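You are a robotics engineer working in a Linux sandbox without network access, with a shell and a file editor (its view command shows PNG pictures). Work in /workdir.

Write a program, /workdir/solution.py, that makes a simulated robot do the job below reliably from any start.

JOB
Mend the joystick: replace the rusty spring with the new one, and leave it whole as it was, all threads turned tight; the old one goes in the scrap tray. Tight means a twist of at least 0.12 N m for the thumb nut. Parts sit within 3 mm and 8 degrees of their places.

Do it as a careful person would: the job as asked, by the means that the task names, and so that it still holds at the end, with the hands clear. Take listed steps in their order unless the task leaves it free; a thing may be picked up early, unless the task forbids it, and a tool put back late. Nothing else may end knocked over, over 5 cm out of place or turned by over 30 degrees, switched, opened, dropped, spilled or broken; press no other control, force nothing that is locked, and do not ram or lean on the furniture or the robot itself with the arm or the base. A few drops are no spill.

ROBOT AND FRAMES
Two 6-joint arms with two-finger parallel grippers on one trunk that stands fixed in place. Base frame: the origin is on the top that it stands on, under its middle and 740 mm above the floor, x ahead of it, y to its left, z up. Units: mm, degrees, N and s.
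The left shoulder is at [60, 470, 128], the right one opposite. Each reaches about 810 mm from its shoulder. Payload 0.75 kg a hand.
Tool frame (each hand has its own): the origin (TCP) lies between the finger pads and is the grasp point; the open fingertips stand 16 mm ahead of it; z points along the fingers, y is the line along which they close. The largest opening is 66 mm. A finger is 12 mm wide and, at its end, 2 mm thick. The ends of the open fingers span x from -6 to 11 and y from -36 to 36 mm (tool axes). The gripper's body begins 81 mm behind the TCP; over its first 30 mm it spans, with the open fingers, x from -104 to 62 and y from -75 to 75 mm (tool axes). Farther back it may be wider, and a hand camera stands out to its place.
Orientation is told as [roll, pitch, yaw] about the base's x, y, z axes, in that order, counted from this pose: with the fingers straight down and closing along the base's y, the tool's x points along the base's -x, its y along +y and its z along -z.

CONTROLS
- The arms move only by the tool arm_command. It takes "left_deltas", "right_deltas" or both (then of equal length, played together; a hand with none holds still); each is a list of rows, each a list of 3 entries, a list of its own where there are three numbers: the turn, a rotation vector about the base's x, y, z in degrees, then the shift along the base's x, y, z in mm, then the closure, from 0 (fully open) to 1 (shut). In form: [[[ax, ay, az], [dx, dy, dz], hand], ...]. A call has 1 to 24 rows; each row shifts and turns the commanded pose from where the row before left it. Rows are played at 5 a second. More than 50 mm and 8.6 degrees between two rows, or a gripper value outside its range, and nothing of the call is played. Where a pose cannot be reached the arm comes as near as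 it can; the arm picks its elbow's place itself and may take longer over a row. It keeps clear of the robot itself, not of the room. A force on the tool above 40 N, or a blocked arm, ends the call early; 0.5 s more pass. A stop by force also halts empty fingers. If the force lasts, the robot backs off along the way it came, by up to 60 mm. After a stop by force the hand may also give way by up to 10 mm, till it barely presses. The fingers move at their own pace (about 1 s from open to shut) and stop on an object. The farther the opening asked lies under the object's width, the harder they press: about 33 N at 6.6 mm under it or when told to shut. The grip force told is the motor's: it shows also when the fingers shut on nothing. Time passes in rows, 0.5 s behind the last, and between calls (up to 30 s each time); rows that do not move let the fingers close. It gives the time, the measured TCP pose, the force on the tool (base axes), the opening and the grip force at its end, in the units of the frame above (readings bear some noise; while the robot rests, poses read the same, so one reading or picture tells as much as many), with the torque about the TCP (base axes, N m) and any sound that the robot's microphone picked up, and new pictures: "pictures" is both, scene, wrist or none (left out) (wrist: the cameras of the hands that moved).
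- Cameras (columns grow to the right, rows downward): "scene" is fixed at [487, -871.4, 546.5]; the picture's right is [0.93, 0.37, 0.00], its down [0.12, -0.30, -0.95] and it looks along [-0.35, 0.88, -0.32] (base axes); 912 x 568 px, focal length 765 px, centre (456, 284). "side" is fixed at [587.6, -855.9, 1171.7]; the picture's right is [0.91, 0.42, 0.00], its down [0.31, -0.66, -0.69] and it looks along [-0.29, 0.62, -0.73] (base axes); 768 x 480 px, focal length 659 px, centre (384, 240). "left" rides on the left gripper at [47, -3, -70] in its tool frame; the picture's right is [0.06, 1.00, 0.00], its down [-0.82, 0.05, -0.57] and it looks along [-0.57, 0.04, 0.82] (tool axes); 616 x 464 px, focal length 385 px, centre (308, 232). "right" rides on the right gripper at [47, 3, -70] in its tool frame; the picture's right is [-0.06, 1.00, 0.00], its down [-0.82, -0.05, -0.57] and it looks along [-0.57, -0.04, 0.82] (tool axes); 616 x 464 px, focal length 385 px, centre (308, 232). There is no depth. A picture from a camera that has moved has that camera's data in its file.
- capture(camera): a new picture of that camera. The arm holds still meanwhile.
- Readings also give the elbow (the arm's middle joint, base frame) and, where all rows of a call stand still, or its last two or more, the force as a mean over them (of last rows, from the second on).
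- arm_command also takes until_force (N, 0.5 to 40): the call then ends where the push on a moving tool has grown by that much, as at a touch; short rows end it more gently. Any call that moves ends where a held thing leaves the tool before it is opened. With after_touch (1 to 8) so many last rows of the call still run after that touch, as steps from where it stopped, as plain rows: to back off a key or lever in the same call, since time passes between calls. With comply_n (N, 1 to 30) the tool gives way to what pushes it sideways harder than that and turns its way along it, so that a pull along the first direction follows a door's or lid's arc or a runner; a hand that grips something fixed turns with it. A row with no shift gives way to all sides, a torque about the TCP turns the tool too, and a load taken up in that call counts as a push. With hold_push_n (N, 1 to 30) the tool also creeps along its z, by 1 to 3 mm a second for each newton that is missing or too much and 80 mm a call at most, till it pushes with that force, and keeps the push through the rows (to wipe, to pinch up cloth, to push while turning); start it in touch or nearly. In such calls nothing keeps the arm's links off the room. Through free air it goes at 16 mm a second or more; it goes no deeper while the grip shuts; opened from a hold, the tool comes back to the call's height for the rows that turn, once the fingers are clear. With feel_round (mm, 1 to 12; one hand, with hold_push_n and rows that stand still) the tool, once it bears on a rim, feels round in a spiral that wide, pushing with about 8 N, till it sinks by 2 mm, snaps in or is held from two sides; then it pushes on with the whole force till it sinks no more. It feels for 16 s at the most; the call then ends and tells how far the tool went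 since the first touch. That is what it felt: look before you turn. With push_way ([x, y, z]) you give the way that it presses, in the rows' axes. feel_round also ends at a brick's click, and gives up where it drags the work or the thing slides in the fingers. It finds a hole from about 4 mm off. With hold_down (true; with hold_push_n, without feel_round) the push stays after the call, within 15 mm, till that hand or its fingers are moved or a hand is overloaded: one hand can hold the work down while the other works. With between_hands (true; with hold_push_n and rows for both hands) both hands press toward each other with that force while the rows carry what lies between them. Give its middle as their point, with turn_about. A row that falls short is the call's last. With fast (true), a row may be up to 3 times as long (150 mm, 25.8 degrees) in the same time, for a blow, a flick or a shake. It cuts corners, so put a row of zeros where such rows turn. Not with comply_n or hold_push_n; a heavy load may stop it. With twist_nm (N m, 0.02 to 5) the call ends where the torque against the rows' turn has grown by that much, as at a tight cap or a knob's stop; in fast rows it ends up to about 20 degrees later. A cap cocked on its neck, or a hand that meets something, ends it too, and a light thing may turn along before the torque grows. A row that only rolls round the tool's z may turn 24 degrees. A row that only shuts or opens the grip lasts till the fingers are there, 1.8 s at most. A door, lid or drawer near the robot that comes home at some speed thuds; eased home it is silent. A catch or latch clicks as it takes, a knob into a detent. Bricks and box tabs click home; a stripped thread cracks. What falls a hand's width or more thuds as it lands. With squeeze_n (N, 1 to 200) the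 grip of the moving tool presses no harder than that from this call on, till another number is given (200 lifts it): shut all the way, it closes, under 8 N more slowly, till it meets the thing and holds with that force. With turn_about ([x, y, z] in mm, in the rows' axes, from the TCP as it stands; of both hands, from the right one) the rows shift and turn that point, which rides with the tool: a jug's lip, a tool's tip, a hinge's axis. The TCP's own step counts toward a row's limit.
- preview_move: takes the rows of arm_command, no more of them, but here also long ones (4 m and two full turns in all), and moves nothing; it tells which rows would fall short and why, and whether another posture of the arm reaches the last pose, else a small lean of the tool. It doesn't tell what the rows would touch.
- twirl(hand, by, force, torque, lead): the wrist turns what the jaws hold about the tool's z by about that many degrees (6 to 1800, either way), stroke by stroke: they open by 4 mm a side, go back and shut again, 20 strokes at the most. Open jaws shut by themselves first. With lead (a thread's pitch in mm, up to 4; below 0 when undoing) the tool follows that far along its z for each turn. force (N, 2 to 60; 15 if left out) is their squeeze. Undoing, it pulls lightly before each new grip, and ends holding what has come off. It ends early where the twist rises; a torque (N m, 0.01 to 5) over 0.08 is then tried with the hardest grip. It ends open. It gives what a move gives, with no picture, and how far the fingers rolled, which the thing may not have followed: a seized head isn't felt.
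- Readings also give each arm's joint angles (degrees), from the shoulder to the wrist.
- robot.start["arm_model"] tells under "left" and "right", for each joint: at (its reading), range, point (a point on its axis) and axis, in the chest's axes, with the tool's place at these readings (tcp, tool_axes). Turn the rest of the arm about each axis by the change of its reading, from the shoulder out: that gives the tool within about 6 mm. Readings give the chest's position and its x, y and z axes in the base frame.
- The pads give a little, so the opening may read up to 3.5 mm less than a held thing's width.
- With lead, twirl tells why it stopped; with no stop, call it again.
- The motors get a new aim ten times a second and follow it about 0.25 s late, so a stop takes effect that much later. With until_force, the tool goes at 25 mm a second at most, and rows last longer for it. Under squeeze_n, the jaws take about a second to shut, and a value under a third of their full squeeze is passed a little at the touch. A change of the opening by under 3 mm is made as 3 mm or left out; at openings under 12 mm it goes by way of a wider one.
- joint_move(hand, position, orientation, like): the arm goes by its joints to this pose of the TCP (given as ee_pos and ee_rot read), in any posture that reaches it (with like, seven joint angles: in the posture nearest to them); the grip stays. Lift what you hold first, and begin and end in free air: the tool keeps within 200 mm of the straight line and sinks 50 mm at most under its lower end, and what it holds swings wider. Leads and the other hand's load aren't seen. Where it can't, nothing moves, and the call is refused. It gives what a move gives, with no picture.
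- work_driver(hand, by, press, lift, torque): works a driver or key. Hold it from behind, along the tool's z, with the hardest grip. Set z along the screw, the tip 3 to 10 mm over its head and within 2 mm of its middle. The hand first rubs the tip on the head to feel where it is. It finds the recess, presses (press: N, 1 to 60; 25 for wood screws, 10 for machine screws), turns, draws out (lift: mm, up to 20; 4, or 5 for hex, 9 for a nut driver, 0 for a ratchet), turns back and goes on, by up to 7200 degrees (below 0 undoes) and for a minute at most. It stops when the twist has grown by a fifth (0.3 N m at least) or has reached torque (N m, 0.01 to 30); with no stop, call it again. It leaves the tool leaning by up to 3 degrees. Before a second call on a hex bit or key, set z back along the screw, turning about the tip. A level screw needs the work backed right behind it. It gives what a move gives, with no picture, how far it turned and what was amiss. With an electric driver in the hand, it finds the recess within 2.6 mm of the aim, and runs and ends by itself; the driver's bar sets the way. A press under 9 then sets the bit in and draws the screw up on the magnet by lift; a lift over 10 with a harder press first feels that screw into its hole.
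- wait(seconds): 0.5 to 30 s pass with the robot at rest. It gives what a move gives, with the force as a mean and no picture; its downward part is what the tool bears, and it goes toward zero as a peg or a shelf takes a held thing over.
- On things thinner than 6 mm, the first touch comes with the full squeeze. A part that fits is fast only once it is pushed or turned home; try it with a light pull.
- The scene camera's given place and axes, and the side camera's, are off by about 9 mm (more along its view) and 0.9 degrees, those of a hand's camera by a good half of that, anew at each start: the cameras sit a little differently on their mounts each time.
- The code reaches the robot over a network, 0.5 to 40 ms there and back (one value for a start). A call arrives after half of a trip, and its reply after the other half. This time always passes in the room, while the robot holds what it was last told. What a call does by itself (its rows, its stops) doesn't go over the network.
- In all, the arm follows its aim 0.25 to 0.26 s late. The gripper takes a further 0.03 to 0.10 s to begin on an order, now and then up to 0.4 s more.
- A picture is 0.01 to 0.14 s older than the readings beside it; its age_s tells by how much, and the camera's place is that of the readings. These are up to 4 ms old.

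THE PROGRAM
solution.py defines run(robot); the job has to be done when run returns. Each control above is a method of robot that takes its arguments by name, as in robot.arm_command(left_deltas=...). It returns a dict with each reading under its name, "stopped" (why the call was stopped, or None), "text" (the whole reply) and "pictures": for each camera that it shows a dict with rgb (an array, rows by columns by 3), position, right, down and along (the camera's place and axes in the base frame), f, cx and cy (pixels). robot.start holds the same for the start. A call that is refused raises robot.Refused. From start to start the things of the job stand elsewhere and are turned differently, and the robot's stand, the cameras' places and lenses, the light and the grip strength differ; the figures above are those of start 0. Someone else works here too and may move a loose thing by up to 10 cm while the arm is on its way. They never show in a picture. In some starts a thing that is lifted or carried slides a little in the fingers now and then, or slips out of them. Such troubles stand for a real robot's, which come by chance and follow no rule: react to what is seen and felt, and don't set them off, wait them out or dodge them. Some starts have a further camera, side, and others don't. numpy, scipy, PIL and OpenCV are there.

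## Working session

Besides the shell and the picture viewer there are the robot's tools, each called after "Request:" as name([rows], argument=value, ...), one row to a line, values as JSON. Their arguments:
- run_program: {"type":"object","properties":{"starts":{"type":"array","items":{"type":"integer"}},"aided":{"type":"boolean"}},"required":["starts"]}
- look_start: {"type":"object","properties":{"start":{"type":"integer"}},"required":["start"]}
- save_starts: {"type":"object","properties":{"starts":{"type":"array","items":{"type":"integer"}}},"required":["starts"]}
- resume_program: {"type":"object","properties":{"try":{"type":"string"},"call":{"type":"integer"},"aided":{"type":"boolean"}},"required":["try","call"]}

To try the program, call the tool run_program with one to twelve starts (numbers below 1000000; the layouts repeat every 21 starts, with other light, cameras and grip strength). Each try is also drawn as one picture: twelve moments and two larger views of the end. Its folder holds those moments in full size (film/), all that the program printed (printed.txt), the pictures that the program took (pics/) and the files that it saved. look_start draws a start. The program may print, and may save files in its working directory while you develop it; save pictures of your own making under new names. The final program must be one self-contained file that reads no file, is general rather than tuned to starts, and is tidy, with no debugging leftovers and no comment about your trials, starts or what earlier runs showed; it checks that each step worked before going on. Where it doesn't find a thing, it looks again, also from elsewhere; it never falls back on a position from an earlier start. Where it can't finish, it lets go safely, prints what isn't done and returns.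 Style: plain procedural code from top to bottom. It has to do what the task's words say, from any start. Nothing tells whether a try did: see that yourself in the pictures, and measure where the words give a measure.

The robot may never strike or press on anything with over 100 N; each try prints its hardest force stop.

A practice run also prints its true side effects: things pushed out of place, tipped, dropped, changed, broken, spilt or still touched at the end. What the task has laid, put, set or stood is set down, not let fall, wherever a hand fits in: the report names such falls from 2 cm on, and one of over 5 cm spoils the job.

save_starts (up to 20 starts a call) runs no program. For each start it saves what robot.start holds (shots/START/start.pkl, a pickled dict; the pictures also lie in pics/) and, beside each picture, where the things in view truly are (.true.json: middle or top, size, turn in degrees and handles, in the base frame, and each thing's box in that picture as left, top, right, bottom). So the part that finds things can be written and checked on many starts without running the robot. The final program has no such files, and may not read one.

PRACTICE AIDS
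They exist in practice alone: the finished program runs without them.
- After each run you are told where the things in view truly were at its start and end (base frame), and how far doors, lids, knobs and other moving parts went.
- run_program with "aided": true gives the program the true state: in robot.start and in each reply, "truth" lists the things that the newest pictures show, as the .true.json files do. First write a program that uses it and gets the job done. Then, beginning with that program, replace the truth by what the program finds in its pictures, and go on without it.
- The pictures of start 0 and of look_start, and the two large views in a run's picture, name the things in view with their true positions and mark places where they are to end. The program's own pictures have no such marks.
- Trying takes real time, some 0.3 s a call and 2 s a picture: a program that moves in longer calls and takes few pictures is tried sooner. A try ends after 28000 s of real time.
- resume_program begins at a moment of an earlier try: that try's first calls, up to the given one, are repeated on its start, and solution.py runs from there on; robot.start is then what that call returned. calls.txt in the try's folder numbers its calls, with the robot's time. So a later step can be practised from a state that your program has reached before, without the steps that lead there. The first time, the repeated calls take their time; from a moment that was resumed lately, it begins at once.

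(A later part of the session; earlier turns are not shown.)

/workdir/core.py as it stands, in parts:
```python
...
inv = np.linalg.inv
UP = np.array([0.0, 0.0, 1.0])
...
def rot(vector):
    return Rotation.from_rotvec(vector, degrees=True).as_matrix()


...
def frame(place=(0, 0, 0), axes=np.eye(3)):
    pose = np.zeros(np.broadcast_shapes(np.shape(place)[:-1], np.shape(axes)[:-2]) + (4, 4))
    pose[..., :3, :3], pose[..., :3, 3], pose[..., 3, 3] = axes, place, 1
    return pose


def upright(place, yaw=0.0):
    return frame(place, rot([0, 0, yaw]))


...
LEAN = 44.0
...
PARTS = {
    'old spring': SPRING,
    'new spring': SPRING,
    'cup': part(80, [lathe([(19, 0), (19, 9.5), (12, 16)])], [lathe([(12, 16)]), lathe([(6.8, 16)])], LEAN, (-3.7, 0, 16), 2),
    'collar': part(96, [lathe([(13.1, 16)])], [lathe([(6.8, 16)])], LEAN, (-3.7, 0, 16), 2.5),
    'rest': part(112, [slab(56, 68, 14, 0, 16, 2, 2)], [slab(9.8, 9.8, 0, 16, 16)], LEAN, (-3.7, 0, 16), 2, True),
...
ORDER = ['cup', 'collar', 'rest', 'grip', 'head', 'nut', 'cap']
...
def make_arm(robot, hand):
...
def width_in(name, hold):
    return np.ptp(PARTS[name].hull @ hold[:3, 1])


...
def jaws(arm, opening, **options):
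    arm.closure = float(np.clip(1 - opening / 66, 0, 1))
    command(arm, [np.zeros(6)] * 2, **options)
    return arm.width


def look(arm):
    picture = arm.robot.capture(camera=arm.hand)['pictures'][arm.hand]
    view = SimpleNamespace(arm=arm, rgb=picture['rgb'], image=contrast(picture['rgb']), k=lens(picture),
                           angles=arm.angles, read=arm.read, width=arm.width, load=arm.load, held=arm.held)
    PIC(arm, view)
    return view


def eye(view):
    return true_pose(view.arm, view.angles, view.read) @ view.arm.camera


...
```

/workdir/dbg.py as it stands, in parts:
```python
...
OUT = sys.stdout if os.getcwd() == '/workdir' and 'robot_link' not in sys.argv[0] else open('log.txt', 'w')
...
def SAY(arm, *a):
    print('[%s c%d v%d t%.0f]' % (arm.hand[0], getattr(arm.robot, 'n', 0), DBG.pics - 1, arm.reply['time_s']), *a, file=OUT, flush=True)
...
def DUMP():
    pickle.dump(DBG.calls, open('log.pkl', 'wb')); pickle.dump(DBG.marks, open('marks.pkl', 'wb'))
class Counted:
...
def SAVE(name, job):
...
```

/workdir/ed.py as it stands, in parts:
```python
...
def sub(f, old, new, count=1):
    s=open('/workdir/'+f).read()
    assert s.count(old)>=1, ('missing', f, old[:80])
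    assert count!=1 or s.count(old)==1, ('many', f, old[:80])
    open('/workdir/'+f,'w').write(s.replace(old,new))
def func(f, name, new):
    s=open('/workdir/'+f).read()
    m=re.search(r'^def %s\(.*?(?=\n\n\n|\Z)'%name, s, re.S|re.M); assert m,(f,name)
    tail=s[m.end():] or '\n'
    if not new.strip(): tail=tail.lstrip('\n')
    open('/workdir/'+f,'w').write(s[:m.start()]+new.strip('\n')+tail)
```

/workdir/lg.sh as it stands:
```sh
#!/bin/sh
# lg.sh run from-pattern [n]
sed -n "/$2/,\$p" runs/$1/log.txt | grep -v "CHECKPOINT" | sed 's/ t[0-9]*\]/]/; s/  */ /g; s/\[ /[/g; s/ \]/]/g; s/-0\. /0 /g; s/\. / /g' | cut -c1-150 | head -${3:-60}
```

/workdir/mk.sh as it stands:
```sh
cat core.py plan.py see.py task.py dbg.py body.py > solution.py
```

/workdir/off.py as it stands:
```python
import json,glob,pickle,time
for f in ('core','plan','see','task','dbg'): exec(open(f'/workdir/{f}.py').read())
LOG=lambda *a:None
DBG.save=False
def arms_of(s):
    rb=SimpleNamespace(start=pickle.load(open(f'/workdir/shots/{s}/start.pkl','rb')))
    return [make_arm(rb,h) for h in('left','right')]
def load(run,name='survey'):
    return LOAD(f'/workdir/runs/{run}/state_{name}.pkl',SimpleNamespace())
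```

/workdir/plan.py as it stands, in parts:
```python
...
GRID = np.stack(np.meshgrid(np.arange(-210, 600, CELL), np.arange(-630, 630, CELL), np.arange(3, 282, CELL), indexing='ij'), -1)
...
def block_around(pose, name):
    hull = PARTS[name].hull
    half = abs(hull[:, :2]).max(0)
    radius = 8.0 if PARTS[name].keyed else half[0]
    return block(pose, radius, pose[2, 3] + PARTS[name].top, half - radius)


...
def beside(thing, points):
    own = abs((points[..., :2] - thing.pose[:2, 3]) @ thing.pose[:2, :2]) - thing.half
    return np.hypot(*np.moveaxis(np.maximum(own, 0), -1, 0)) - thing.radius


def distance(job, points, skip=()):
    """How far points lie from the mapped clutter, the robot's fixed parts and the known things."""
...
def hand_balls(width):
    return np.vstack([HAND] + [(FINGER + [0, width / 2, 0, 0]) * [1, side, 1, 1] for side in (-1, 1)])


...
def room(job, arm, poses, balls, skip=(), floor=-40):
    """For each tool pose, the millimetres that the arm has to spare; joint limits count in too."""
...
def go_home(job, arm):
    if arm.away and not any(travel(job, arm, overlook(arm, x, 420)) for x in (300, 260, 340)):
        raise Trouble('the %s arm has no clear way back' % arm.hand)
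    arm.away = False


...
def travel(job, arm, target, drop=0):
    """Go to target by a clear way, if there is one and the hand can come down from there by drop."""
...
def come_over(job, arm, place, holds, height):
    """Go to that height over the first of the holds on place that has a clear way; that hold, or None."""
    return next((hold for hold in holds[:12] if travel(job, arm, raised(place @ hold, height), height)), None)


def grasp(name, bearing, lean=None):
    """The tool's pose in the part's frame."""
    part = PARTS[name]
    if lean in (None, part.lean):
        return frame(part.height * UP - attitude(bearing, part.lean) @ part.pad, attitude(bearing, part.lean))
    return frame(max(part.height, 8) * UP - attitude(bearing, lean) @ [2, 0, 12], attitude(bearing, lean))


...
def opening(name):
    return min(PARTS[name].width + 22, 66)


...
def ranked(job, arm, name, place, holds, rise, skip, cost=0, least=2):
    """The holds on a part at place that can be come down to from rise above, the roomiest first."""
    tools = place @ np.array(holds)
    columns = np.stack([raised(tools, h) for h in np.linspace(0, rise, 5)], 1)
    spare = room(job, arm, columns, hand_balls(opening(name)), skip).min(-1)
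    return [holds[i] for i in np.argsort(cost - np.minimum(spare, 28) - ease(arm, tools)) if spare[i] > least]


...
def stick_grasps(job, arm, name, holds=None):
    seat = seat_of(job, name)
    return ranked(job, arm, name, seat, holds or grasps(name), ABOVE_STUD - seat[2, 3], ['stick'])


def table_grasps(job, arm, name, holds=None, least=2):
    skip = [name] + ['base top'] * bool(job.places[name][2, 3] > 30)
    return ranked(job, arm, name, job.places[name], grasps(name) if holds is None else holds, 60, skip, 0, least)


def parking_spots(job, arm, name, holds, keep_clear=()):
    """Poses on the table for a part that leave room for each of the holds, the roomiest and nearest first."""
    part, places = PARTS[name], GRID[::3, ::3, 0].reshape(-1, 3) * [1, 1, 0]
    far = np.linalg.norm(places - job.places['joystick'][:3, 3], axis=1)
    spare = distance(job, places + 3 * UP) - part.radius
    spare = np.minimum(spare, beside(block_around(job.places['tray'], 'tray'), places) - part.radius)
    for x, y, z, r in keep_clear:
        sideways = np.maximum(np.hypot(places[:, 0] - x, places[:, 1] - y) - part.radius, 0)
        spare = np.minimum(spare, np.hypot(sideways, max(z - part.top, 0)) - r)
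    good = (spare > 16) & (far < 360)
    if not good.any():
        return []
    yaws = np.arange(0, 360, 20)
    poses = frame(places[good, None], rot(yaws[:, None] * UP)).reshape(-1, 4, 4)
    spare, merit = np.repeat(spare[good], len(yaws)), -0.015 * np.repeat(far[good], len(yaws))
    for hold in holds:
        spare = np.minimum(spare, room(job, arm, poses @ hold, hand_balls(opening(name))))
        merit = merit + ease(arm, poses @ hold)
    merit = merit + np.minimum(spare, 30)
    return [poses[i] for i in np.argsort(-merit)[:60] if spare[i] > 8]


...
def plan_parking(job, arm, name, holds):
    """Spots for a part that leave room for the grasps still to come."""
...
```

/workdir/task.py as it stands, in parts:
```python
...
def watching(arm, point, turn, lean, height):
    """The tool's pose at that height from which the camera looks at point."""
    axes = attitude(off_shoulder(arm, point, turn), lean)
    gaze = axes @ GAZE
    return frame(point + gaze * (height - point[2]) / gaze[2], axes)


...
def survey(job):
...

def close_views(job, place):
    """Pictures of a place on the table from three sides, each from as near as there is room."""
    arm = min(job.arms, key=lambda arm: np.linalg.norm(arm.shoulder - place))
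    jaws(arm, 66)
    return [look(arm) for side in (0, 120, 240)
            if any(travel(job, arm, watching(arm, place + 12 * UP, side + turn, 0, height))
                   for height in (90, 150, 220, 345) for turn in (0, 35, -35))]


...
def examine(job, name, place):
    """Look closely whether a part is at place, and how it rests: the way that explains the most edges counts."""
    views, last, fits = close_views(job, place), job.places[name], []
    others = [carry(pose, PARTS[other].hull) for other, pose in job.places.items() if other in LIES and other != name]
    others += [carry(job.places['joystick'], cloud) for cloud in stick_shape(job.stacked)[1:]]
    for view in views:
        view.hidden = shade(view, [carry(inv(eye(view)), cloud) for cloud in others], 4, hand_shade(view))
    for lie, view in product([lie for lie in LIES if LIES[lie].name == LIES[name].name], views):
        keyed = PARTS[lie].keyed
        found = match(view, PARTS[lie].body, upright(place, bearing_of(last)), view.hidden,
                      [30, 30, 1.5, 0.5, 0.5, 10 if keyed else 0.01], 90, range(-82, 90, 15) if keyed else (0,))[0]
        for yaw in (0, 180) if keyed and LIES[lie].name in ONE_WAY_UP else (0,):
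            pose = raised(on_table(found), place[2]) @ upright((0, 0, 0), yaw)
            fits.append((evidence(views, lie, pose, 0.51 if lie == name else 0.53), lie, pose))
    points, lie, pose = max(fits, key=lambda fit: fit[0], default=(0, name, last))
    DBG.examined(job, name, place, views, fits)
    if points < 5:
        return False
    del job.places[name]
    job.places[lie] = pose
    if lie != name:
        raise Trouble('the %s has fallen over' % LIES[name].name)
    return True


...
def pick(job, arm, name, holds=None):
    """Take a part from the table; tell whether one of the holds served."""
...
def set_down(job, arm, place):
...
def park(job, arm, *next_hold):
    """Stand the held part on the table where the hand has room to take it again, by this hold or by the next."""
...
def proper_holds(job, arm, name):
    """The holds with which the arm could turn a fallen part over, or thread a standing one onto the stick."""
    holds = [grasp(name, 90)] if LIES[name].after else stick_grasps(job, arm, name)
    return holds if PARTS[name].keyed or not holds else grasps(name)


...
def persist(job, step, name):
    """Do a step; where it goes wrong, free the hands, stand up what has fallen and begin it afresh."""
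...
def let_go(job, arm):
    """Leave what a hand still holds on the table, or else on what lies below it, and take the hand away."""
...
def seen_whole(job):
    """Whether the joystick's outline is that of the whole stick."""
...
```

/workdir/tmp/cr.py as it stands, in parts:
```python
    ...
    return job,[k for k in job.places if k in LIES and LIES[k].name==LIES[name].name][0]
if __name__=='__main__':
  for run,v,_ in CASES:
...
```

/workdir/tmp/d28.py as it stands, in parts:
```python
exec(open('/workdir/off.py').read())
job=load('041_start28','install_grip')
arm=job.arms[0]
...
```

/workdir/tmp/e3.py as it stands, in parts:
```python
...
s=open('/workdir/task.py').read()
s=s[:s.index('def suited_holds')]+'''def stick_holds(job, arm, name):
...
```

```bash
cd /workdir && grep -H "hunted\|moved stick" runs/03[0-8]*/log.txt runs/041*/log.txt | sed 's/runs\///; s/log.txt//; s/  */ /g' | cut -c1-110; grep -H "SLIPPED" runs/03[0-8]*/log.txt runs/041*/log.txt | sed 's/runs\///; s/log.txt//; s/  */ /g' | cut -c1-110; ls runs | sed 's/_start.*//' | uniq -c | tail -14
```

```text
031_start0/:[l c631 v80 t853] hunted cup [ 36.2 54.8 0. 0. 0. -80. ]
031_start3/:[l c630 v82 t815] hunted cup [ -6. -64.9 0. 0. 0. 140. ]
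032_start5/:[l c760 v97 t1017] hunted grip [ 6.8 -75.8 0. 0. 0. 1.7]
034_start14/:[l c657 v86 t840] hunted collar [-29.7 -83.7 0. 0. 0. 140. ]
034_start17/:[l c743 v95 t1011] hunted grip [-71.2 -24.6 0. 0. 0. 142.9]
036_start9/:[l c853 v107 t1158] hunted grip [-39.6 50. -0. 0. 0. 1. ]
036_start9/:[l c874 v110 t1190] hunted grip [-235.1 -238.5 0. 0. 0. -27. ]
037_start9/:[l c836 v104 t1130] hunted grip [-45.5 20.3 -0. 0. 0. 13. ]
037_start9/:[l c848 v106 t1145] hunted grip [ -5.6 -11.6 0. 0. 0. 84.5]
037_start9/:[l c862 v108 t1166] hunted grip [-10.2 22.1 -0. 0. 0. 85.3]
037_start9/:[l c873 v110 t1179] hunted grip [-9.6 -4.9 0. 0. 0. 5.7]
037_start9/:[l c884 v112 t1191] hunted grip [ 17.9 -17.4 0. 0. 0. 90. ]
037_start9/:[l c898 v114 t1212] hunted grip [ 4.1 10.4 -0. 0. 0. -86.7]
037_start9/:[l c909 v116 t1225] hunted grip [ 1.4 0.5 0. 0. 0. -0.1]
037_start9/:[l c921 v118 t1237] hunted grip [-0.9 -7.8 0. 0. 0. 85.4]
037_start9/:[l c935 v120 t1259] hunted grip [-13.5 19.6 -0. 0. 0. -84.3]
037_start9/:[l c946 v122 t1271] hunted grip [ 12.4 -18.6 0. 0. 0. 86.1]
037_start9/:[l c960 v124 t1292] hunted grip [-12.2 18.5 -0. 0. 0. 88.5]
037_start9/:[l c971 v126 t1305] hunted grip [ 11.7 -18.4 0. 0. 0. -86.1]
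037_start9/:[l c989 v129 t1330] hunted grip [ 0.9 -1.4 0. 0. 0. -1.1]
037_start9/:[l c1004 v131 t1352] hunted grip [-2.5 -1.2 0. 0. 0. -0. ]
037_start9/:[l c1019 v133 t1375] hunted grip [ 7.3 7.9 0. 0. 0. -0.8]
037_start9/:[l c1034 v135 t1398] hunted grip [-0. 0.4 0. 0. 0. -0.2]
037_start9/:[l c1048 v137 t1419] hunted grip [ -7.2 -4.7 0. 0. 0. -87.7]
037_start9/:[l c1059 v139 t1432] hunted grip [-1.5 0.6 0. 0. 0. -0.3]
037_start9/:[l c1070 v141 t1447] hunted grip [-0.2 0.4 0. 0. 0. -0.3]
037_start9/:[l c1082 v143 t1463] hunted grip [ 0.2 0.3 0. 0. 0. -0.2]
037_start9/:[l c1093 v145 t1478] hunted grip [ 4.4 4. 0. 0. 0. -0.8]
037_start9/:[l c1104 v147 t1491] hunted grip [-0.1 -6.7 0. 0. 0. 86.7]
037_start9/:[l c1122 v150 t1517] hunted grip [-20. 9.8 0. 0. 0. 6.5]
037_start9/:[l c1135 v152 t1535] hunted grip [ 15.2 -13.4 0. 0. 0. -3.1]
037_start9/:[l c1149 v154 t1556] hunted grip [ 8.6 8.6 0. 0. 0. -0.7]
037_start9/:[l c1165 v156 t1581] hunted grip [ 0.5 0.8 0. 0. 0. -0.1]
037_start9/:[l c1180 v158 t1604] hunted grip [ -4.4 1.1 -0. 0. 0. -85.5]
037_start9/:[l c1191 v160 t1617] hunted grip [-19.9 3.7 0. -0. -0. -90.6]
037_start9/:[l c1204 v162 t1635] hunted grip [ 15.6 -14.1 0. 0. 0. -1.6]
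037_start9/:[l c1218 v164 t1655] hunted grip [ 8.4 8.9 0. 0. 0. -2.1]
037_start9/:[l c1233 v166 t1678] hunted grip [-17.2 13.7 -0. 0. 0. 88.6]
037_start9/:[l c1245 v168 t1692] hunted grip [ 12.1 -18.7 0. 0. 0. -85.4]
037_start9/:[l c1259 v170 t1714] hunted grip [-12.6 17.9 -0. 0. 0. 87.1]
037_start9/:[l c1270 v172 t1726] hunted grip [ 9.5 -16.5 0. 0. 0. 0.3]
037_start9/:[l c1281 v174 t1739] hunted grip [-8.9 17. 0. 0. 0. -0.1]
037_start9/:[l c1307 v177 t1769] hunted grip [ 15.2 -14.9 0. 0. 0. -87.6]
038_start19/:[l c1008 v134 t1308] moved stick q 0.87 [-14.1 -16.3 -1.8 -0.1 -0. 5. ]
038_start19/:[l c1008 v134 t1308] hunted joystick [-14.1 -16.3 -0. 0. 0. 5. ]
038_start20/:[l c741 v99 t978] hunted grip [-32.9 80.4 -0. 0. 0. 23.6]
038_start22/:[l c758 v104 t970] hunted head [-48.2 84.3 -0. 0. 0. 0.3]
038_start24/:[l c138 v23 t178] hunted new spring [-97.4 -17.4 0. 0. 0. -0. ]
038_start25/:[l c313 v44 t397] hunted head [ 198.3 -273. -0. -0. -0. -92.5]
038_start25/:[l c643 v84 t804] hunted collar [ 11.1 -71.3 -0. 0. 0. 60. ]
038_start26/:[l c679 v87 t890] hunted collar [ 36.4 73.9 0. 0. 0. -20. ]
038_start28/:[l c895 v110 t1166] hunted grip [-62.7 51.9 0. 0. 0. -0.4]
038_start28/:[l c908 v112 t1180] hunted grip [-0.5 -0.1 0. 0. 0. 0.1]
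038_start28/:[l c919 v114 t1191] hunted grip [-0.4 -0.2 0. 0. 0. 0.1]
038_start28/:[l c930 v116 t1202] hunted grip [0.2 0.2 0. 0. 0. 0.1]
038_start28/:[l c941 v118 t1213] hunted grip [0.2 0.2 0. 0. 0. 0. ]
038_start28/:[l c952 v120 t1224] hunted grip [-0.3 -0.2 0. 0. 0. -0.1]
038_start28/:[l c963 v122 t1236] hunted grip [-0.2 -0.1 0. 0. 0. 0. ]
038_start28/:[l c977 v124 t1250] hunted grip [0.2 0.4 0. 0. 0. 0. ]
038_start28/:[l c988 v126 t1261] hunted grip [ 0.1 -0.1 0. 0. 0. 0. ]
038_start28/:[l c999 v128 t1272] hunted grip [-0.2 0.1 0. 0. 0. -0. ]
038_start28/:[l c1010 v130 t1283] hunted grip [-0.1 -0.4 0. 0. 0. 0. ]
038_start28/:[l c1021 v132 t1295] hunted grip [-0. -0.1 0. 0. 0. -0.1]
038_start28/:[l c1032 v134 t1306] hunted grip [-0.2 -0.1 0. 0. 0. 0. ]
038_start28/:[l c1046 v136 t1320] hunted grip [ 0.2 0. 0. 0. 0. -0. ]
038_start28/:[l c1057 v138 t1331] hunted grip [-0. 0.3 0. 0. 0. 0.1]
038_start28/:[l c1068 v140 t1342] hunted grip [0.3 0.1 0. 0. 0. 0. ]
038_start28/:[l c1079 v142 t1353] hunted grip [ 0.4 -0.1 0. 0. 0. -0. ]
038_start28/:[l c1090 v144 t1364] hunted grip [-0.3 -0.3 0. 0. 0. -0.1]
038_start28/:[l c1101 v146 t1375] hunted grip [-0.3 -0.1 0. 0. 0. -0. ]
038_start28/:[l c1115 v148 t1389] hunted grip [ 0.1 -0.1 0. 0. 0. 0.1]
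038_start28/:[l c1126 v150 t1400] hunted grip [-0.2 -0. 0. 0. 0. 0. ]
038_start28/:[l c1137 v152 t1412] hunted grip [0.1 0.3 0. 0. 0. 0. ]
038_start28/:[l c1148 v154 t1423] hunted grip [0.1 0.1 0. 0. 0. 0.1]
038_start28/:[l c1159 v156 t1434] hunted grip [-0. 0. 0. 0. 0. 0.1]
038_start28/:[l c1170 v158 t1445] hunted grip [-0.2 -0. 0. 0. 0. -0. ]
038_start30/:[l c876 v113 t1218] hunted nut [ 53. -17.1 0. 0. 0. -0. ]
041_start42/:[l c701 v93 t937] hunted collar [-49. 55.6 -0. 0. 0. -0. ]
041_start56/:[l c604 v75 t795] hunted new spring [-57.3 -36.3 0. 0. 0. -0. ]
035_start9/:[l c820 v103 t1113] SLIPPED grip [117.8 246.5 320.5] width 0.0
036_start9/:[l c825 v103 t1118] SLIPPED grip [115.9 247.2 320.1] width 0.0
037_start9/:[l c825 v103 t1117] SLIPPED grip [116. 245. 345.8] width 0.0
038_start19/:[l c360 v52 t462] SLIPPED grip [149.8 108.9 173.5] width 8.8
038_start25/:[l c305 v43 t387] SLIPPED head [147.2 43.1 253.7] width 0.0
041_start45/:[r c532 v70 t702] SLIPPED old spring [100.7 151.4 110.3] width 10.2
041_start51/:[l c514 v68 t678] SLIPPED old spring [151.8 106.3 104.4] width 10.0
      3 029
      4 030
      4 031
      8 032
      1 033
     12 034
      1 035
      1 036
      1 037
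     12 038
      1 039
      3 040
     12 041
      1 zz
```

```bash
cd /workdir; cat > tmp/moves.py <<'E'
exec(open('/workdir/off.py').read())
rng=np.random.default_rng(0)
def all_holds(name):
    holds = [grasp(name, bearing, lean) for lean in (-30, 0, 20, 32, LEAN) for bearing in range(0, 360, 90 if PARTS[name].keyed else 10)]
    return [hold for hold in holds if width_in(name, hold) < opening(name) - 9]
def trial(job,name,n=24):
    p0=job.places[name]; res=[]
    prop={a.hand:proper_holds(job,a,name) for a in job.arms}; H=all_holds(name)
    for k in range(n*3):
        if len(res)>=n: break
        d=rot(rng.uniform(0,360)*UP)@[rng.uniform(55,100),0,0]
        p=frame(d)@p0
        if distance(job,p[:3,3]+3*UP,[name])<PARTS[name].radius+8 or beside(block_around(job.places['tray'],'tray'),p[:3,3])<0: continue
        job.places[name]=p
        if any(prop[a.hand] and table_grasps(job,a,name,prop[a.hand]) for a in job.arms): r=0
        elif any(table_grasps(job,a,name,H) for a in job.arms): r=1
        else: r=2
        res.append(r); job.places[name]=p0
    return np.bincount(res,minlength=3)/max(len(res),1)
if __name__=='__main__':
  T={}
  for d in sorted(glob.glob('/workdir/runs/041_*')):
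    run=os.path.basename(d); row=[]
    for name in ['new spring']+ORDER:
        try: job=load(run,'install_'+name.replace(' ',''))
        except FileNotFoundError: continue
        r=trial(job,name); T.setdefault(name,[]).append(r); row.append('%s(%d,%d) %d/%d'%(name[-6:],*job.places[name][:2,3],100*r[1],100*r[2]))
    print(run[4:],' '.join(row),flush=True)
  for k,v in T.items(): print(k,100*np.mean(v,0))
E
time python3 tmp/moves.py; sh lg.sh 041_start45 "===== remove old" 24; sh lg.sh 041_start51 "===== remove old" 24
```

```text
start25 spring(35,298) 0/0 cup(276,143) 8/0 collar(185,323) 0/0 rest(366,36) 29/0 grip(313,-37) 66/0 head(97,-71) 100/0 nut(276,16) 25/0 cap(346,163) 0/0
start28 spring(137,222) 25/0 cup(6,306) 0/0 collar(186,-125) 0/0 rest(382,-111) 83/0 grip(218,414) 37/41
start42 spring(247,-160) 0/0 cup(-11,251) 0/0 collar(41,287) 8/0 rest(-120,305) 16/4 grip(240,232) 0/0 head(312,162) 0/0 nut(312,54) 0/0 cap(274,90) 0/0
start44 spring(135,335) 16/0 cup(222,162) 0/0 collar(239,306) 0/0 rest(239,0) 20/0 grip(149,-17) 29/0 head(-48,215) 26/0 nut(293,72) 0/0 cap(-66,144) 37/4
start45 spring(365,253) 0/0 cup(240,216) 0/0 collar(239,288) 37/0 rest(257,34) 0/0 grip(-11,268) 20/0 head(166,-20) 33/4 nut(-47,217) 20/0 cap(-48,144) 8/0
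start48 spring(6,305) 0/0 cup(184,323) 0/0 collar(222,-36) 0/0 rest(474,53) 37/12 grip(276,198) 20/0 head(131,-18) 18/0 nut(6,215) 20/0 cap(276,90) 4/0
start50 spring(19,268) 12/0 cup(239,-126) 0/0 collar(456,36) 0/0
start51 spring(267,-185) 0/0 cup(-11,251) 4/0 collar(24,145) 8/20 rest(-120,306) 8/4 grip(185,252) 22/0 head(294,233) 17/0 nut(311,161) 4/0 cap(294,89) 4/0
start53 spring(136,312) 8/0 cup(294,180) 4/0 collar(6,305) 0/4 rest(311,-52) 25/0 grip(114,-36) 54/0 head(222,324) 50/16 nut(204,251) 41/0 cap(275,73) 0/0
start54 spring(42,304) 0/0 cup(293,233) 8/0 collar(276,107) 0/0 rest(185,323) 83/8 grip(113,-35) 20/0 head(347,0) 50/0 nut(5,215) 25/0 cap(277,16) 20/0
start55 spring(185,269) 0/20 cup(41,269) 0/0 collar(348,162) 0/0 rest(331,-89) 29/0 grip(204,341) 37/16 head(78,-107) 100/0 nut(130,233) 12/0 cap(203,179) 12/0
start56 spring(51,333) 0/0 cup(186,323) 0/0 collar(203,395) 0/0 rest(294,-73) 45/0 grip(-12,108) 5/0 head(96,-72) 100/0 nut(293,36) 12/0 cap(293,126) 20/0
new spring [93.1  5.2  1.7]
cup [97.9  2.1  0. ]
collar [93.4  4.5  2.1]
rest [62.9 34.5  2.7]
grip [66.  28.7  5.3]
head [48.3 49.6  2.1]
nut [83.8 16.2  0. ]
cap [88.7 10.8  0.4]
[l c497 v67] ===== remove old spring
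[r c509 v68] stick 350 [0.94, 0.95] [0.3 -0.7 -1.5 0.1 0 0.1]
[r c513 v69] stick 594 [0.85, 0.85] [-0.3 1.8 -1 -0.1 0.1 -0.]
[r c522 v69] closed on old spring width 28.2 miss [-0.1 -0.2 0.9 0.1 -0.1 -0.1] F [-2.1 -10.8 -0.2]
[r c523 v69] pull 1.1 lead [3.2 4.4 23.8] F [-1.2 -5.5 -2.1]
[r c524 v69] pull 0.0 lead [3.3 5.6 28.3] F [0 -2.5 -4.6]
[r c525 v69] pull 0.2 lead [3.3 6.1 31.1] F [-0.1 0.1 -6.4]
[r c526 v69] pull 3.1 lead [3.3 5 31.] F [-0.3 0.2 -4.7]
[r c527 v69] pull 5.9 lead [3.5 5.6 32.] F [-0.6 -0.3 -5.7]
[r c528 v69] pull 8.9 lead [3.9 5.2 32.2] F [-0.2 -0.9 -6.6]
[r c530 v70] hold old spring [0.73, 0.73] [-0.2 -0.2 -1 0.5 0 -0.]
[r c530 v70] stick 323 [0.92, 0.93] [0 0 -1 0 0.1 0.]
[r c531 v70] up 84.3 [-0.2 1.3 0.3 -0.3 -0.2 0.1] F [-0.1 0.5 -6.2]
[r c532 v70] !! stopped in row 7 (right hand): the held thing left the tool; the commanded pose is now the measured [] [102.5 142.1 134.] [0.8 2.1 5.1
[l c532 v70] TROUBLE the old spring slipped out of the fingers
[r c532 v70] SLIPPED old spring [100.7 151.4 110.3] width 10.2
[r c540 v71] stick 300 [0.89, 0.86] [-0.1 -1.8 -0.9 0 0 0.6]
[r c540 v71] on stick? old spring 50 [0.7, 0.7] [-3.1 0 0.6 0 0 0.]
[r c545 v72] stick 348 [0.93, 0.93] [0 -0.6 -1.7 0.1 0 -0.1]
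[r c549 v73] stick 619 [0.75, 0.76] [0.1 1.7 -1 0 0.2 0.]
[r c553 v73] closed on old spring width 28.2 miss [0 -0.6 -0.5 -0.3 0 -0.1] F [0.7 4 3.]
[r c554 v73] pull 0.1 lead [-1.5 4.2 8.5] F [0.1 -1.9 -3.]
[r c555 v73] pull 0.5 lead [-1.7 4 11.] F [0.7 -1.2 -4.9]
[r c556 v73] pull 2.6 lead [-1.4 3.2 12.1] F [0.1 -1.5 -4.9]
[l c493 v65] ===== remove old spring
[l c500 v66] stick 342 [0.98, 0.98] [0.6 0 -2 0 0.1 -0.]
[l c503 v67] stick 675 [0.78, 0.78] [-0.2 -0.2 -1.6 -0.1 -0.1 -0.]
[l c506 v67] closed on old spring width 28.4 miss [0.8 -0.4 -0.1 0.3 0.2 -0.1] F [1.3 -3.8 2.5]
[l c507 v67] pull 1.3 lead [6.9 -7 9.8] F [-2.1 1.8 -4.5]
[l c508 v67] pull 2.1 lead [7.1 -7.4 12.3] F [-1 0.3 -5.9]
[l c509 v67] pull 4.8 lead [6.7 -7.4 12.6] F [-1.1 0.7 -4.5]
[l c510 v67] pull 7.9 lead [6.4 -7 12.7] F [-0.9 0.2 -5.4]
[l c512 v68] hold old spring [0.64, 0.64] [-0.3 -0.3 -1.7 0 -0.1 0.]
[l c512 v68] stick 385 [0.82, 0.82] [0.3 -0.2 -1.8 0 0 -0.1]
[l c513 v68] up 82.7 [-0.4 0.2 0.2 -0.1 0 -0.] F [-0.7 0.6 -6.4]
[l c514 v68] !! stopped in row 7 (left hand): the held thing left the tool; the commanded pose is now the measured o [] [160.9 105 128.8] [-1.3 3.9 0.
[l c514 v68] TROUBLE the old spring slipped out of the fingers
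[l c514 v68] SLIPPED old spring [151.8 106.3 104.4] width 10.0
[l c523 v69] stick 302 [0.9, 0.9] [-0.2 0.5 -1.6 0 0 -0.1]
[l c523 v69] on stick? old spring 50 [0.27, 0.87] [-0.2 5.2 -1.6 0.2 0.1 -0.1]
[l c529 v70] stick 351 [0.92, 0.92] [0.8 0.5 -1.9 0 0.1 0.1]
[l c533 v71] stick 654 [0.67, 0.67] [-0.5 -0.3 -1.4 -0.1 -0.1 0.]
[l c536 v71] closed on old spring width 28.1 miss [-0.2 0.3 0.3 0.3 0.1 -0.1] F [3.4 -3.4 4.8]
[l c537 v71] pull 2.6 lead [1.6 -2.5 3.8] F [-2.4 3.9 -2.9]
[l c538 v71] pull 4.5 lead [1.6 -2.6 5.7] F [-2.4 3.3 -4.2]
[l c539 v71] pull 6.9 lead [1.8 -2.6 6.8] F [0.9 -0.3 -4.9]
[l c540 v71] pull 10.9 lead [2 -3.1 6.] F [-1.3 1.1 -6.]
[l c542 v72] hold old spring [0.68, 0.68] [-0.3 -1 -1.7 0.1 -0.2 0.]
real	0m24.533s
user	0m24.403s
sys	0m0.244s
```

```bash
cd /workdir && cat ed.py && mkdir -p old/v041 && cp core.py plan.py see.py task.py old/v041/ && cat > tmp/e1.py <<'E'
exec(open('/workdir/ed.py').read())
sub('plan.py','''    return [poses[i] for i in np.argsort(-merit)[:60] if spare[i] > 8]
''','''    slips = frame([(8, 0, 0), (-8, 0, 0), (0, 8, 0), (0, -8, 0), (0, 0, 30), (0, 0, 60)])[:, None]
    forgiving = lambda pose: room(job, arm, slips @ pose @ holds, hand_balls(opening(name))).min() > 3
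    return list(islice(filter(forgiving, (poses[i] for i in np.argsort(-merit) if spare[i] > 8)), 12))
''')
sub('plan.py','''    """Poses on the table for a part that leave room for each of the holds, the roomiest and nearest first."""''',
'''    """Poses on the table that leave room for each of the holds even if the part ends a little off, the best first."""''')
func('task.py','close_views','''def close_views(job, name, place):
    """Pictures of a place on the table from three directions, each in plain sight and as near as there is room."""
    arm = min(job.arms, key=lambda arm: np.linalg.norm(arm.shoulder - place))
    point, views = place + 12 * UP, []
    jaws(arm, 66)
    for height, lean, turn, side in product((90, 150, 220, 345), (0, 35, 65), (0, 40, -40), (0, 120, 240)):
        tool = watching(arm, point, side + turn, lean, height)
        camera = tool @ arm.camera
        fresh = len(views) < 3 and all(eye(view)[:3, 2] @ camera[:3, 2] < 0.88 for view in views)
        plain = distance(job, np.linspace(point, camera[:3, 3], 40)[4:], [name]).min() > 8
        if fresh and plain and travel(job, arm, tool):
            views.append(look(arm))
    return views
''')
sub('task.py','close_views(job, place), job','close_views(job, name, place), job')
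sub('task.py','points < 5','points < 6')
E
python3 tmp/e1.py; sh mk.sh; python3 lint.py; cat tmp/body_drop.py; cat tmp/redo.py
```

```text
import re
def sub(f, old, new, count=1):
    s=open('/workdir/'+f).read()
    assert s.count(old)>=1, ('missing', f, old[:80])
    assert count!=1 or s.count(old)==1, ('many', f, old[:80])
    open('/workdir/'+f,'w').write(s.replace(old,new))
def func(f, name, new):
    s=open('/workdir/'+f).read()
    m=re.search(r'^def %s\(.*?(?=\n\n\n|\Z)'%name, s, re.S|re.M); assert m,(f,name)
    tail=s[m.end():] or '\n'
    if not new.strip(): tail=tail.lstrip('\n')
    open('/workdir/'+f,'w').write(s[:m.start()]+new.strip('\n')+tail)
unused local in PIC {'arm'}
unused top [] dup set()
import traceback
TRUE = {'cup': 'spring cup', 'collar': 'spacer collar', 'rest': 'hand rest', 'grip': 'rubber grip', 'head': 'stick head', 'nut': 'thumb nut', 'cap': 'end cap', 'old spring': 'rusty spring', 'new spring': 'new spring'}
_travel = travel
DROP = set()
def truth_of(robot, name):
    for cam in ('left', 'right', 'scene'):
        for t in robot.capture(camera=cam).get('truth', []):
            if t['name'] == TRUE[name]: return t['centre'], 'tilt', t['tilt'], 'yaw', t['yaw']
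def travel(job, arm, target, drop=0):
    if arm.load in DROP and (path := way_to(job, arm, target)) is not None:
        DROP.discard(name := arm.load)
        k = int(RNG.integers(2, len(path)))
        follow(arm, path[:k])
        print('drop', name, (arm.pose @ arm.held)[:3, 3].round(), end=' '); SAY(arm, 'INJECT drop', name, (arm.pose @ arm.held)[:3, 3])
        arm.load = None
        jaws(arm, min(arm.width + 8, 66)); command(arm, [np.zeros(6)] * 5); jaws(arm, 0); arm.load = name
        print('->', truth_of(arm.robot, name), end=' ')
        command(arm, [np.zeros(6)])
    return _travel(job, arm, target, drop)
def run(robot):
    global RNG
    RNG = np.random.default_rng(int(abs(robot.start['pictures']['scene']['position'][0]) * 10))
    robot = Counted(robot)
    job = SimpleNamespace(arms=[make_arm(robot, hand) for hand in ('left', 'right')], places={}, views=[],
                          stacked={name: PARTS[name].seat for name in ['old spring'] + ORDER}, clutter=np.zeros(GRID.shape[:3]))
    survey(job); job.views = []
    for a in job.arms: a.sightings = []
    for name in ORDER[::-1] + ['old spring']:
        SAY(job.arms[0], '===== remove', name); SAVE('remove_' + name.replace(' ', ''), job)
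        DROP.add(name); n = robot.n
        try:
            persist(job, remove, name)
            print('ok', truth_of(robot, name), round(bearing_of(job.places[name])), robot.n - n)
        except Exception as e:
            print('FAILED', repr(e), robot.n - n); traceback.print_exc(file=OUT); OUT.flush()
            for a in job.arms: let_go(job, a)
            for k in [k for k in job.places if k in LIES and LIES[k].after]: job.places[LIES[k].name] = job.places.pop(k)
        job.views = []
    SAVE('end', job)
    for arm in job.arms: let_go(job, arm)
    DUMP()
exec(open('/workdir/tmp/cr.py').read().split("if __name__")[0])
import os
for run in sys.argv[1:]:
    for f in sorted(glob.glob(f'/workdir/runs/{run}/exam_*.pkl')):
        v=int(f[-7:-4]); name=pickle.load(open(f,'rb'))[1]
        if name.split()[0] in ('cap','nut','collar','old'): redo(run,v)
```

```bash
cd /workdir && sed -i 's/\[name\]).min() > 8$/[name]).min() > 4/' task.py && grep -n "plain = " task.py && cat > tmp/body_move.py <<'E'
import traceback
def all_holds(name):
    holds = [grasp(name, bearing, lean) for lean in (-30, 0, 20, 32, LEAN) for bearing in range(0, 360, 90 if PARTS[name].keyed else 10)]
    return [hold for hold in holds if width_in(name, hold) < opening(name) - 9]
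def inject(job, name):
    p0 = job.places[name]; H = all_holds(name); want = RNG.random() < 0.6
    prop = {a.hand: proper_holds(job, a, name) for a in job.arms}
    first = {a.hand: table_grasps(job, a, name, H) for a in job.arms}
    for k in range(120):
        yaw = RNG.choice([0, 0, RNG.uniform(-180, 180)]) if PARTS[name].keyed else RNG.uniform(-180, 180)
        p = frame(rot(RNG.uniform(0, 360) * UP) @ [RNG.uniform(55, 100), 0, 0]) @ p0 @ upright((0, 0, 0), yaw)
        if distance(job, p[:3, 3] + 3 * UP, [name]) < PARTS[name].radius + 8 or beside(block_around(job.places['tray'], 'tray'), p[:3, 3]) < 0: continue
        job.places[name] = p
        direct = any(prop[a.hand] and table_grasps(job, a, name, prop[a.hand]) for a in job.arms)
        ways = [(a, g) for a in job.arms if first[a.hand] and (g := table_grasps(job, a, name, first[a.hand], 4))]
        job.places[name] = p0
        if ways and (not direct or not want or k > 80): break
    else:
        return print('no move', name, end='; ')
    arm, holds = ways[0]
    SAY(arm, 'INJECT move', name, p0[:3, 3], p[:3, 3], round(yaw), 'direct' if direct else 'cramped')
    if not pick(job, arm, name, holds): return print('no pick', name, end='; ')
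    tools = [p @ upright((0, 0, 0), y) @ inv(arm.held) for y in ((0,) if PARTS[name].keyed else range(0, 360, 10))]
    tool = come_over(job, arm, np.eye(4), ranked(job, arm, name, np.eye(4), tools, 60, []), 40)
    if tool is None:
        park(job, arm); return print('no way', name, end='; ')
    set_down(job, arm, tool @ arm.held)
    go_home(job, arm)
    print(name, job.places[name][:2, 3].round(), 'direct' if direct else 'cramped', end=' ')
    job.places[name] = p0
def run(robot):
    global RNG
    RNG = np.random.default_rng(int(abs(robot.start['pictures']['scene']['position'][0]) * 10))
    robot = Counted(robot)
    steps = [(make_room, 'new spring')] + [(remove, name) for name in ORDER[::-1] + ['old spring']] + [(install, name) for name in ['new spring'] + ORDER]
    job = SimpleNamespace(arms=[make_arm(robot, hand) for hand in ('left', 'right')], places={}, views=[],
                          stacked={name: PARTS[name].seat for name in ['old spring'] + ORDER}, clutter=np.zeros(GRID.shape[:3]))
    try:
        survey(job); job.views = []
        for a in job.arms: a.sightings = []
        for step, name in steps:
            if step is install:
                SAY(job.arms[0], '===== inject', name); persist(job, inject, name)
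            SAY(job.arms[0], '=====', step.__name__, name); n = robot.n
            SAVE('%s_%s' % (step.__name__, name.replace(' ', '')), job)
            persist(job, step, name); job.views = []
            if step is install: print(robot.n - n, end='; ')
        print('\ndone', seen_whole(job), robot.n)
    except Exception as e:
        print('FAILED', repr(e), robot.n); traceback.print_exc(file=OUT); OUT.flush()
        SAVE('failed', job)
    try:
        for arm in job.arms: let_go(job, arm)
    finally:
        DUMP(); OUT.flush()
        for l in open('log.txt'):
            if re.search('TROUBLE|SLIPPED|FAILED', l): print(re.sub(' +', ' ', l.strip())[:110])
E
cp tmp/body_move.py body.py; sh mk.sh; python3 lint.py; cat > tmp/pk.py <<'E'
exec(open('/workdir/off.py').read())
for d in sorted(glob.glob('/workdir/runs/041_*')):
    job=load(os.path.basename(d),'remove_cap'); arm=job.arms[0]; row=[]; t=time.time()
    for name in ORDER[::-1]:
        hold=stick_grasps(job,arm,name)[0]; del job.stacked[name]
        s=plan_parking(job,arm,name,[hold])
        if s: job.places[name]=s[0]
        row.append('%s(%d,%d)%d'%(name,*s[0][:2,3],len(s)) if s else name+' NONE')
    print(d[-7:],*row,round(time.time()-t),flush=True)
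E
python3 tmp/pk.py
```

```text
191:        plain = distance(job, np.linspace(point, camera[:3, 3], 40)[4:], [name]).min() > 4
unused local in PIC {'arm'}
undefined in inject {'RNG'}
unused local in run {'RNG'}
unused top ['LOAD'] dup set()
start25 cap(348,162)12 nut(384,72)12 head(294,-36)12 grip(276,54)12 rest(420,-18)12 collar(186,324)12 cup(276,144)12 6
start28 cap(-12,216)12 nut(186,270)12 head(96,-72)12 grip(276,18)12 rest(438,-36)12 collar(204,-144)12 cup(24,306)12 4
start42 cap(294,90)12 nut(312,162)12 head(294,234)12 grip(204,252)12 rest(-120,306)12 collar(42,288)12 cup(-12,252)12 6
start44 cap(-66,144)12 nut(294,36)12 head(-48,216)12 grip(258,378)12 rest(222,0)12 collar(240,306)12 cup(222,126)12 5
start45 cap(-48,144)12 nut(-48,216)12 head(168,-18)12 grip(-12,270)12 rest(258,36)12 collar(240,288)12 cup(240,216)12 5
start48 cap(276,90)12 nut(294,18)12 head(132,-18)12 grip(276,180)12 rest(240,432)12 collar(348,-90)12 cup(240,-54)12 5
start50 cap(24,162)12 nut(168,252)12 head(96,-72)12 grip(114,234)12 rest(402,-108)12 collar(438,54)12 cup(222,-126)12 5
start51 cap(294,90)12 nut(312,162)12 head(204,252)12 grip(294,234)12 rest(-84,324)12 collar(42,288)12 cup(24,180)12 7
start53 cap(276,72)12 nut(330,36)12 head(222,270)12 grip(96,-72)12 rest(312,-54)12 collar(6,306)12 cup(294,180)12 6
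start54 cap(276,18)12 nut(6,216)12 head(384,18)12 grip(114,-36)12 rest(186,324)12 collar(276,90)12 cup(294,234)12 6
start55 cap(204,180)12 nut(132,234)12 head(96,-90)12 grip(204,342)12 rest(330,-90)12 collar(348,162)12 cup(42,270)12 6
start56 cap(294,126)12 nut(276,36)12 head(96,-72)12 grip(-12,108)12 rest(294,-72)12 collar(204,396)12 cup(186,324)12 5
```

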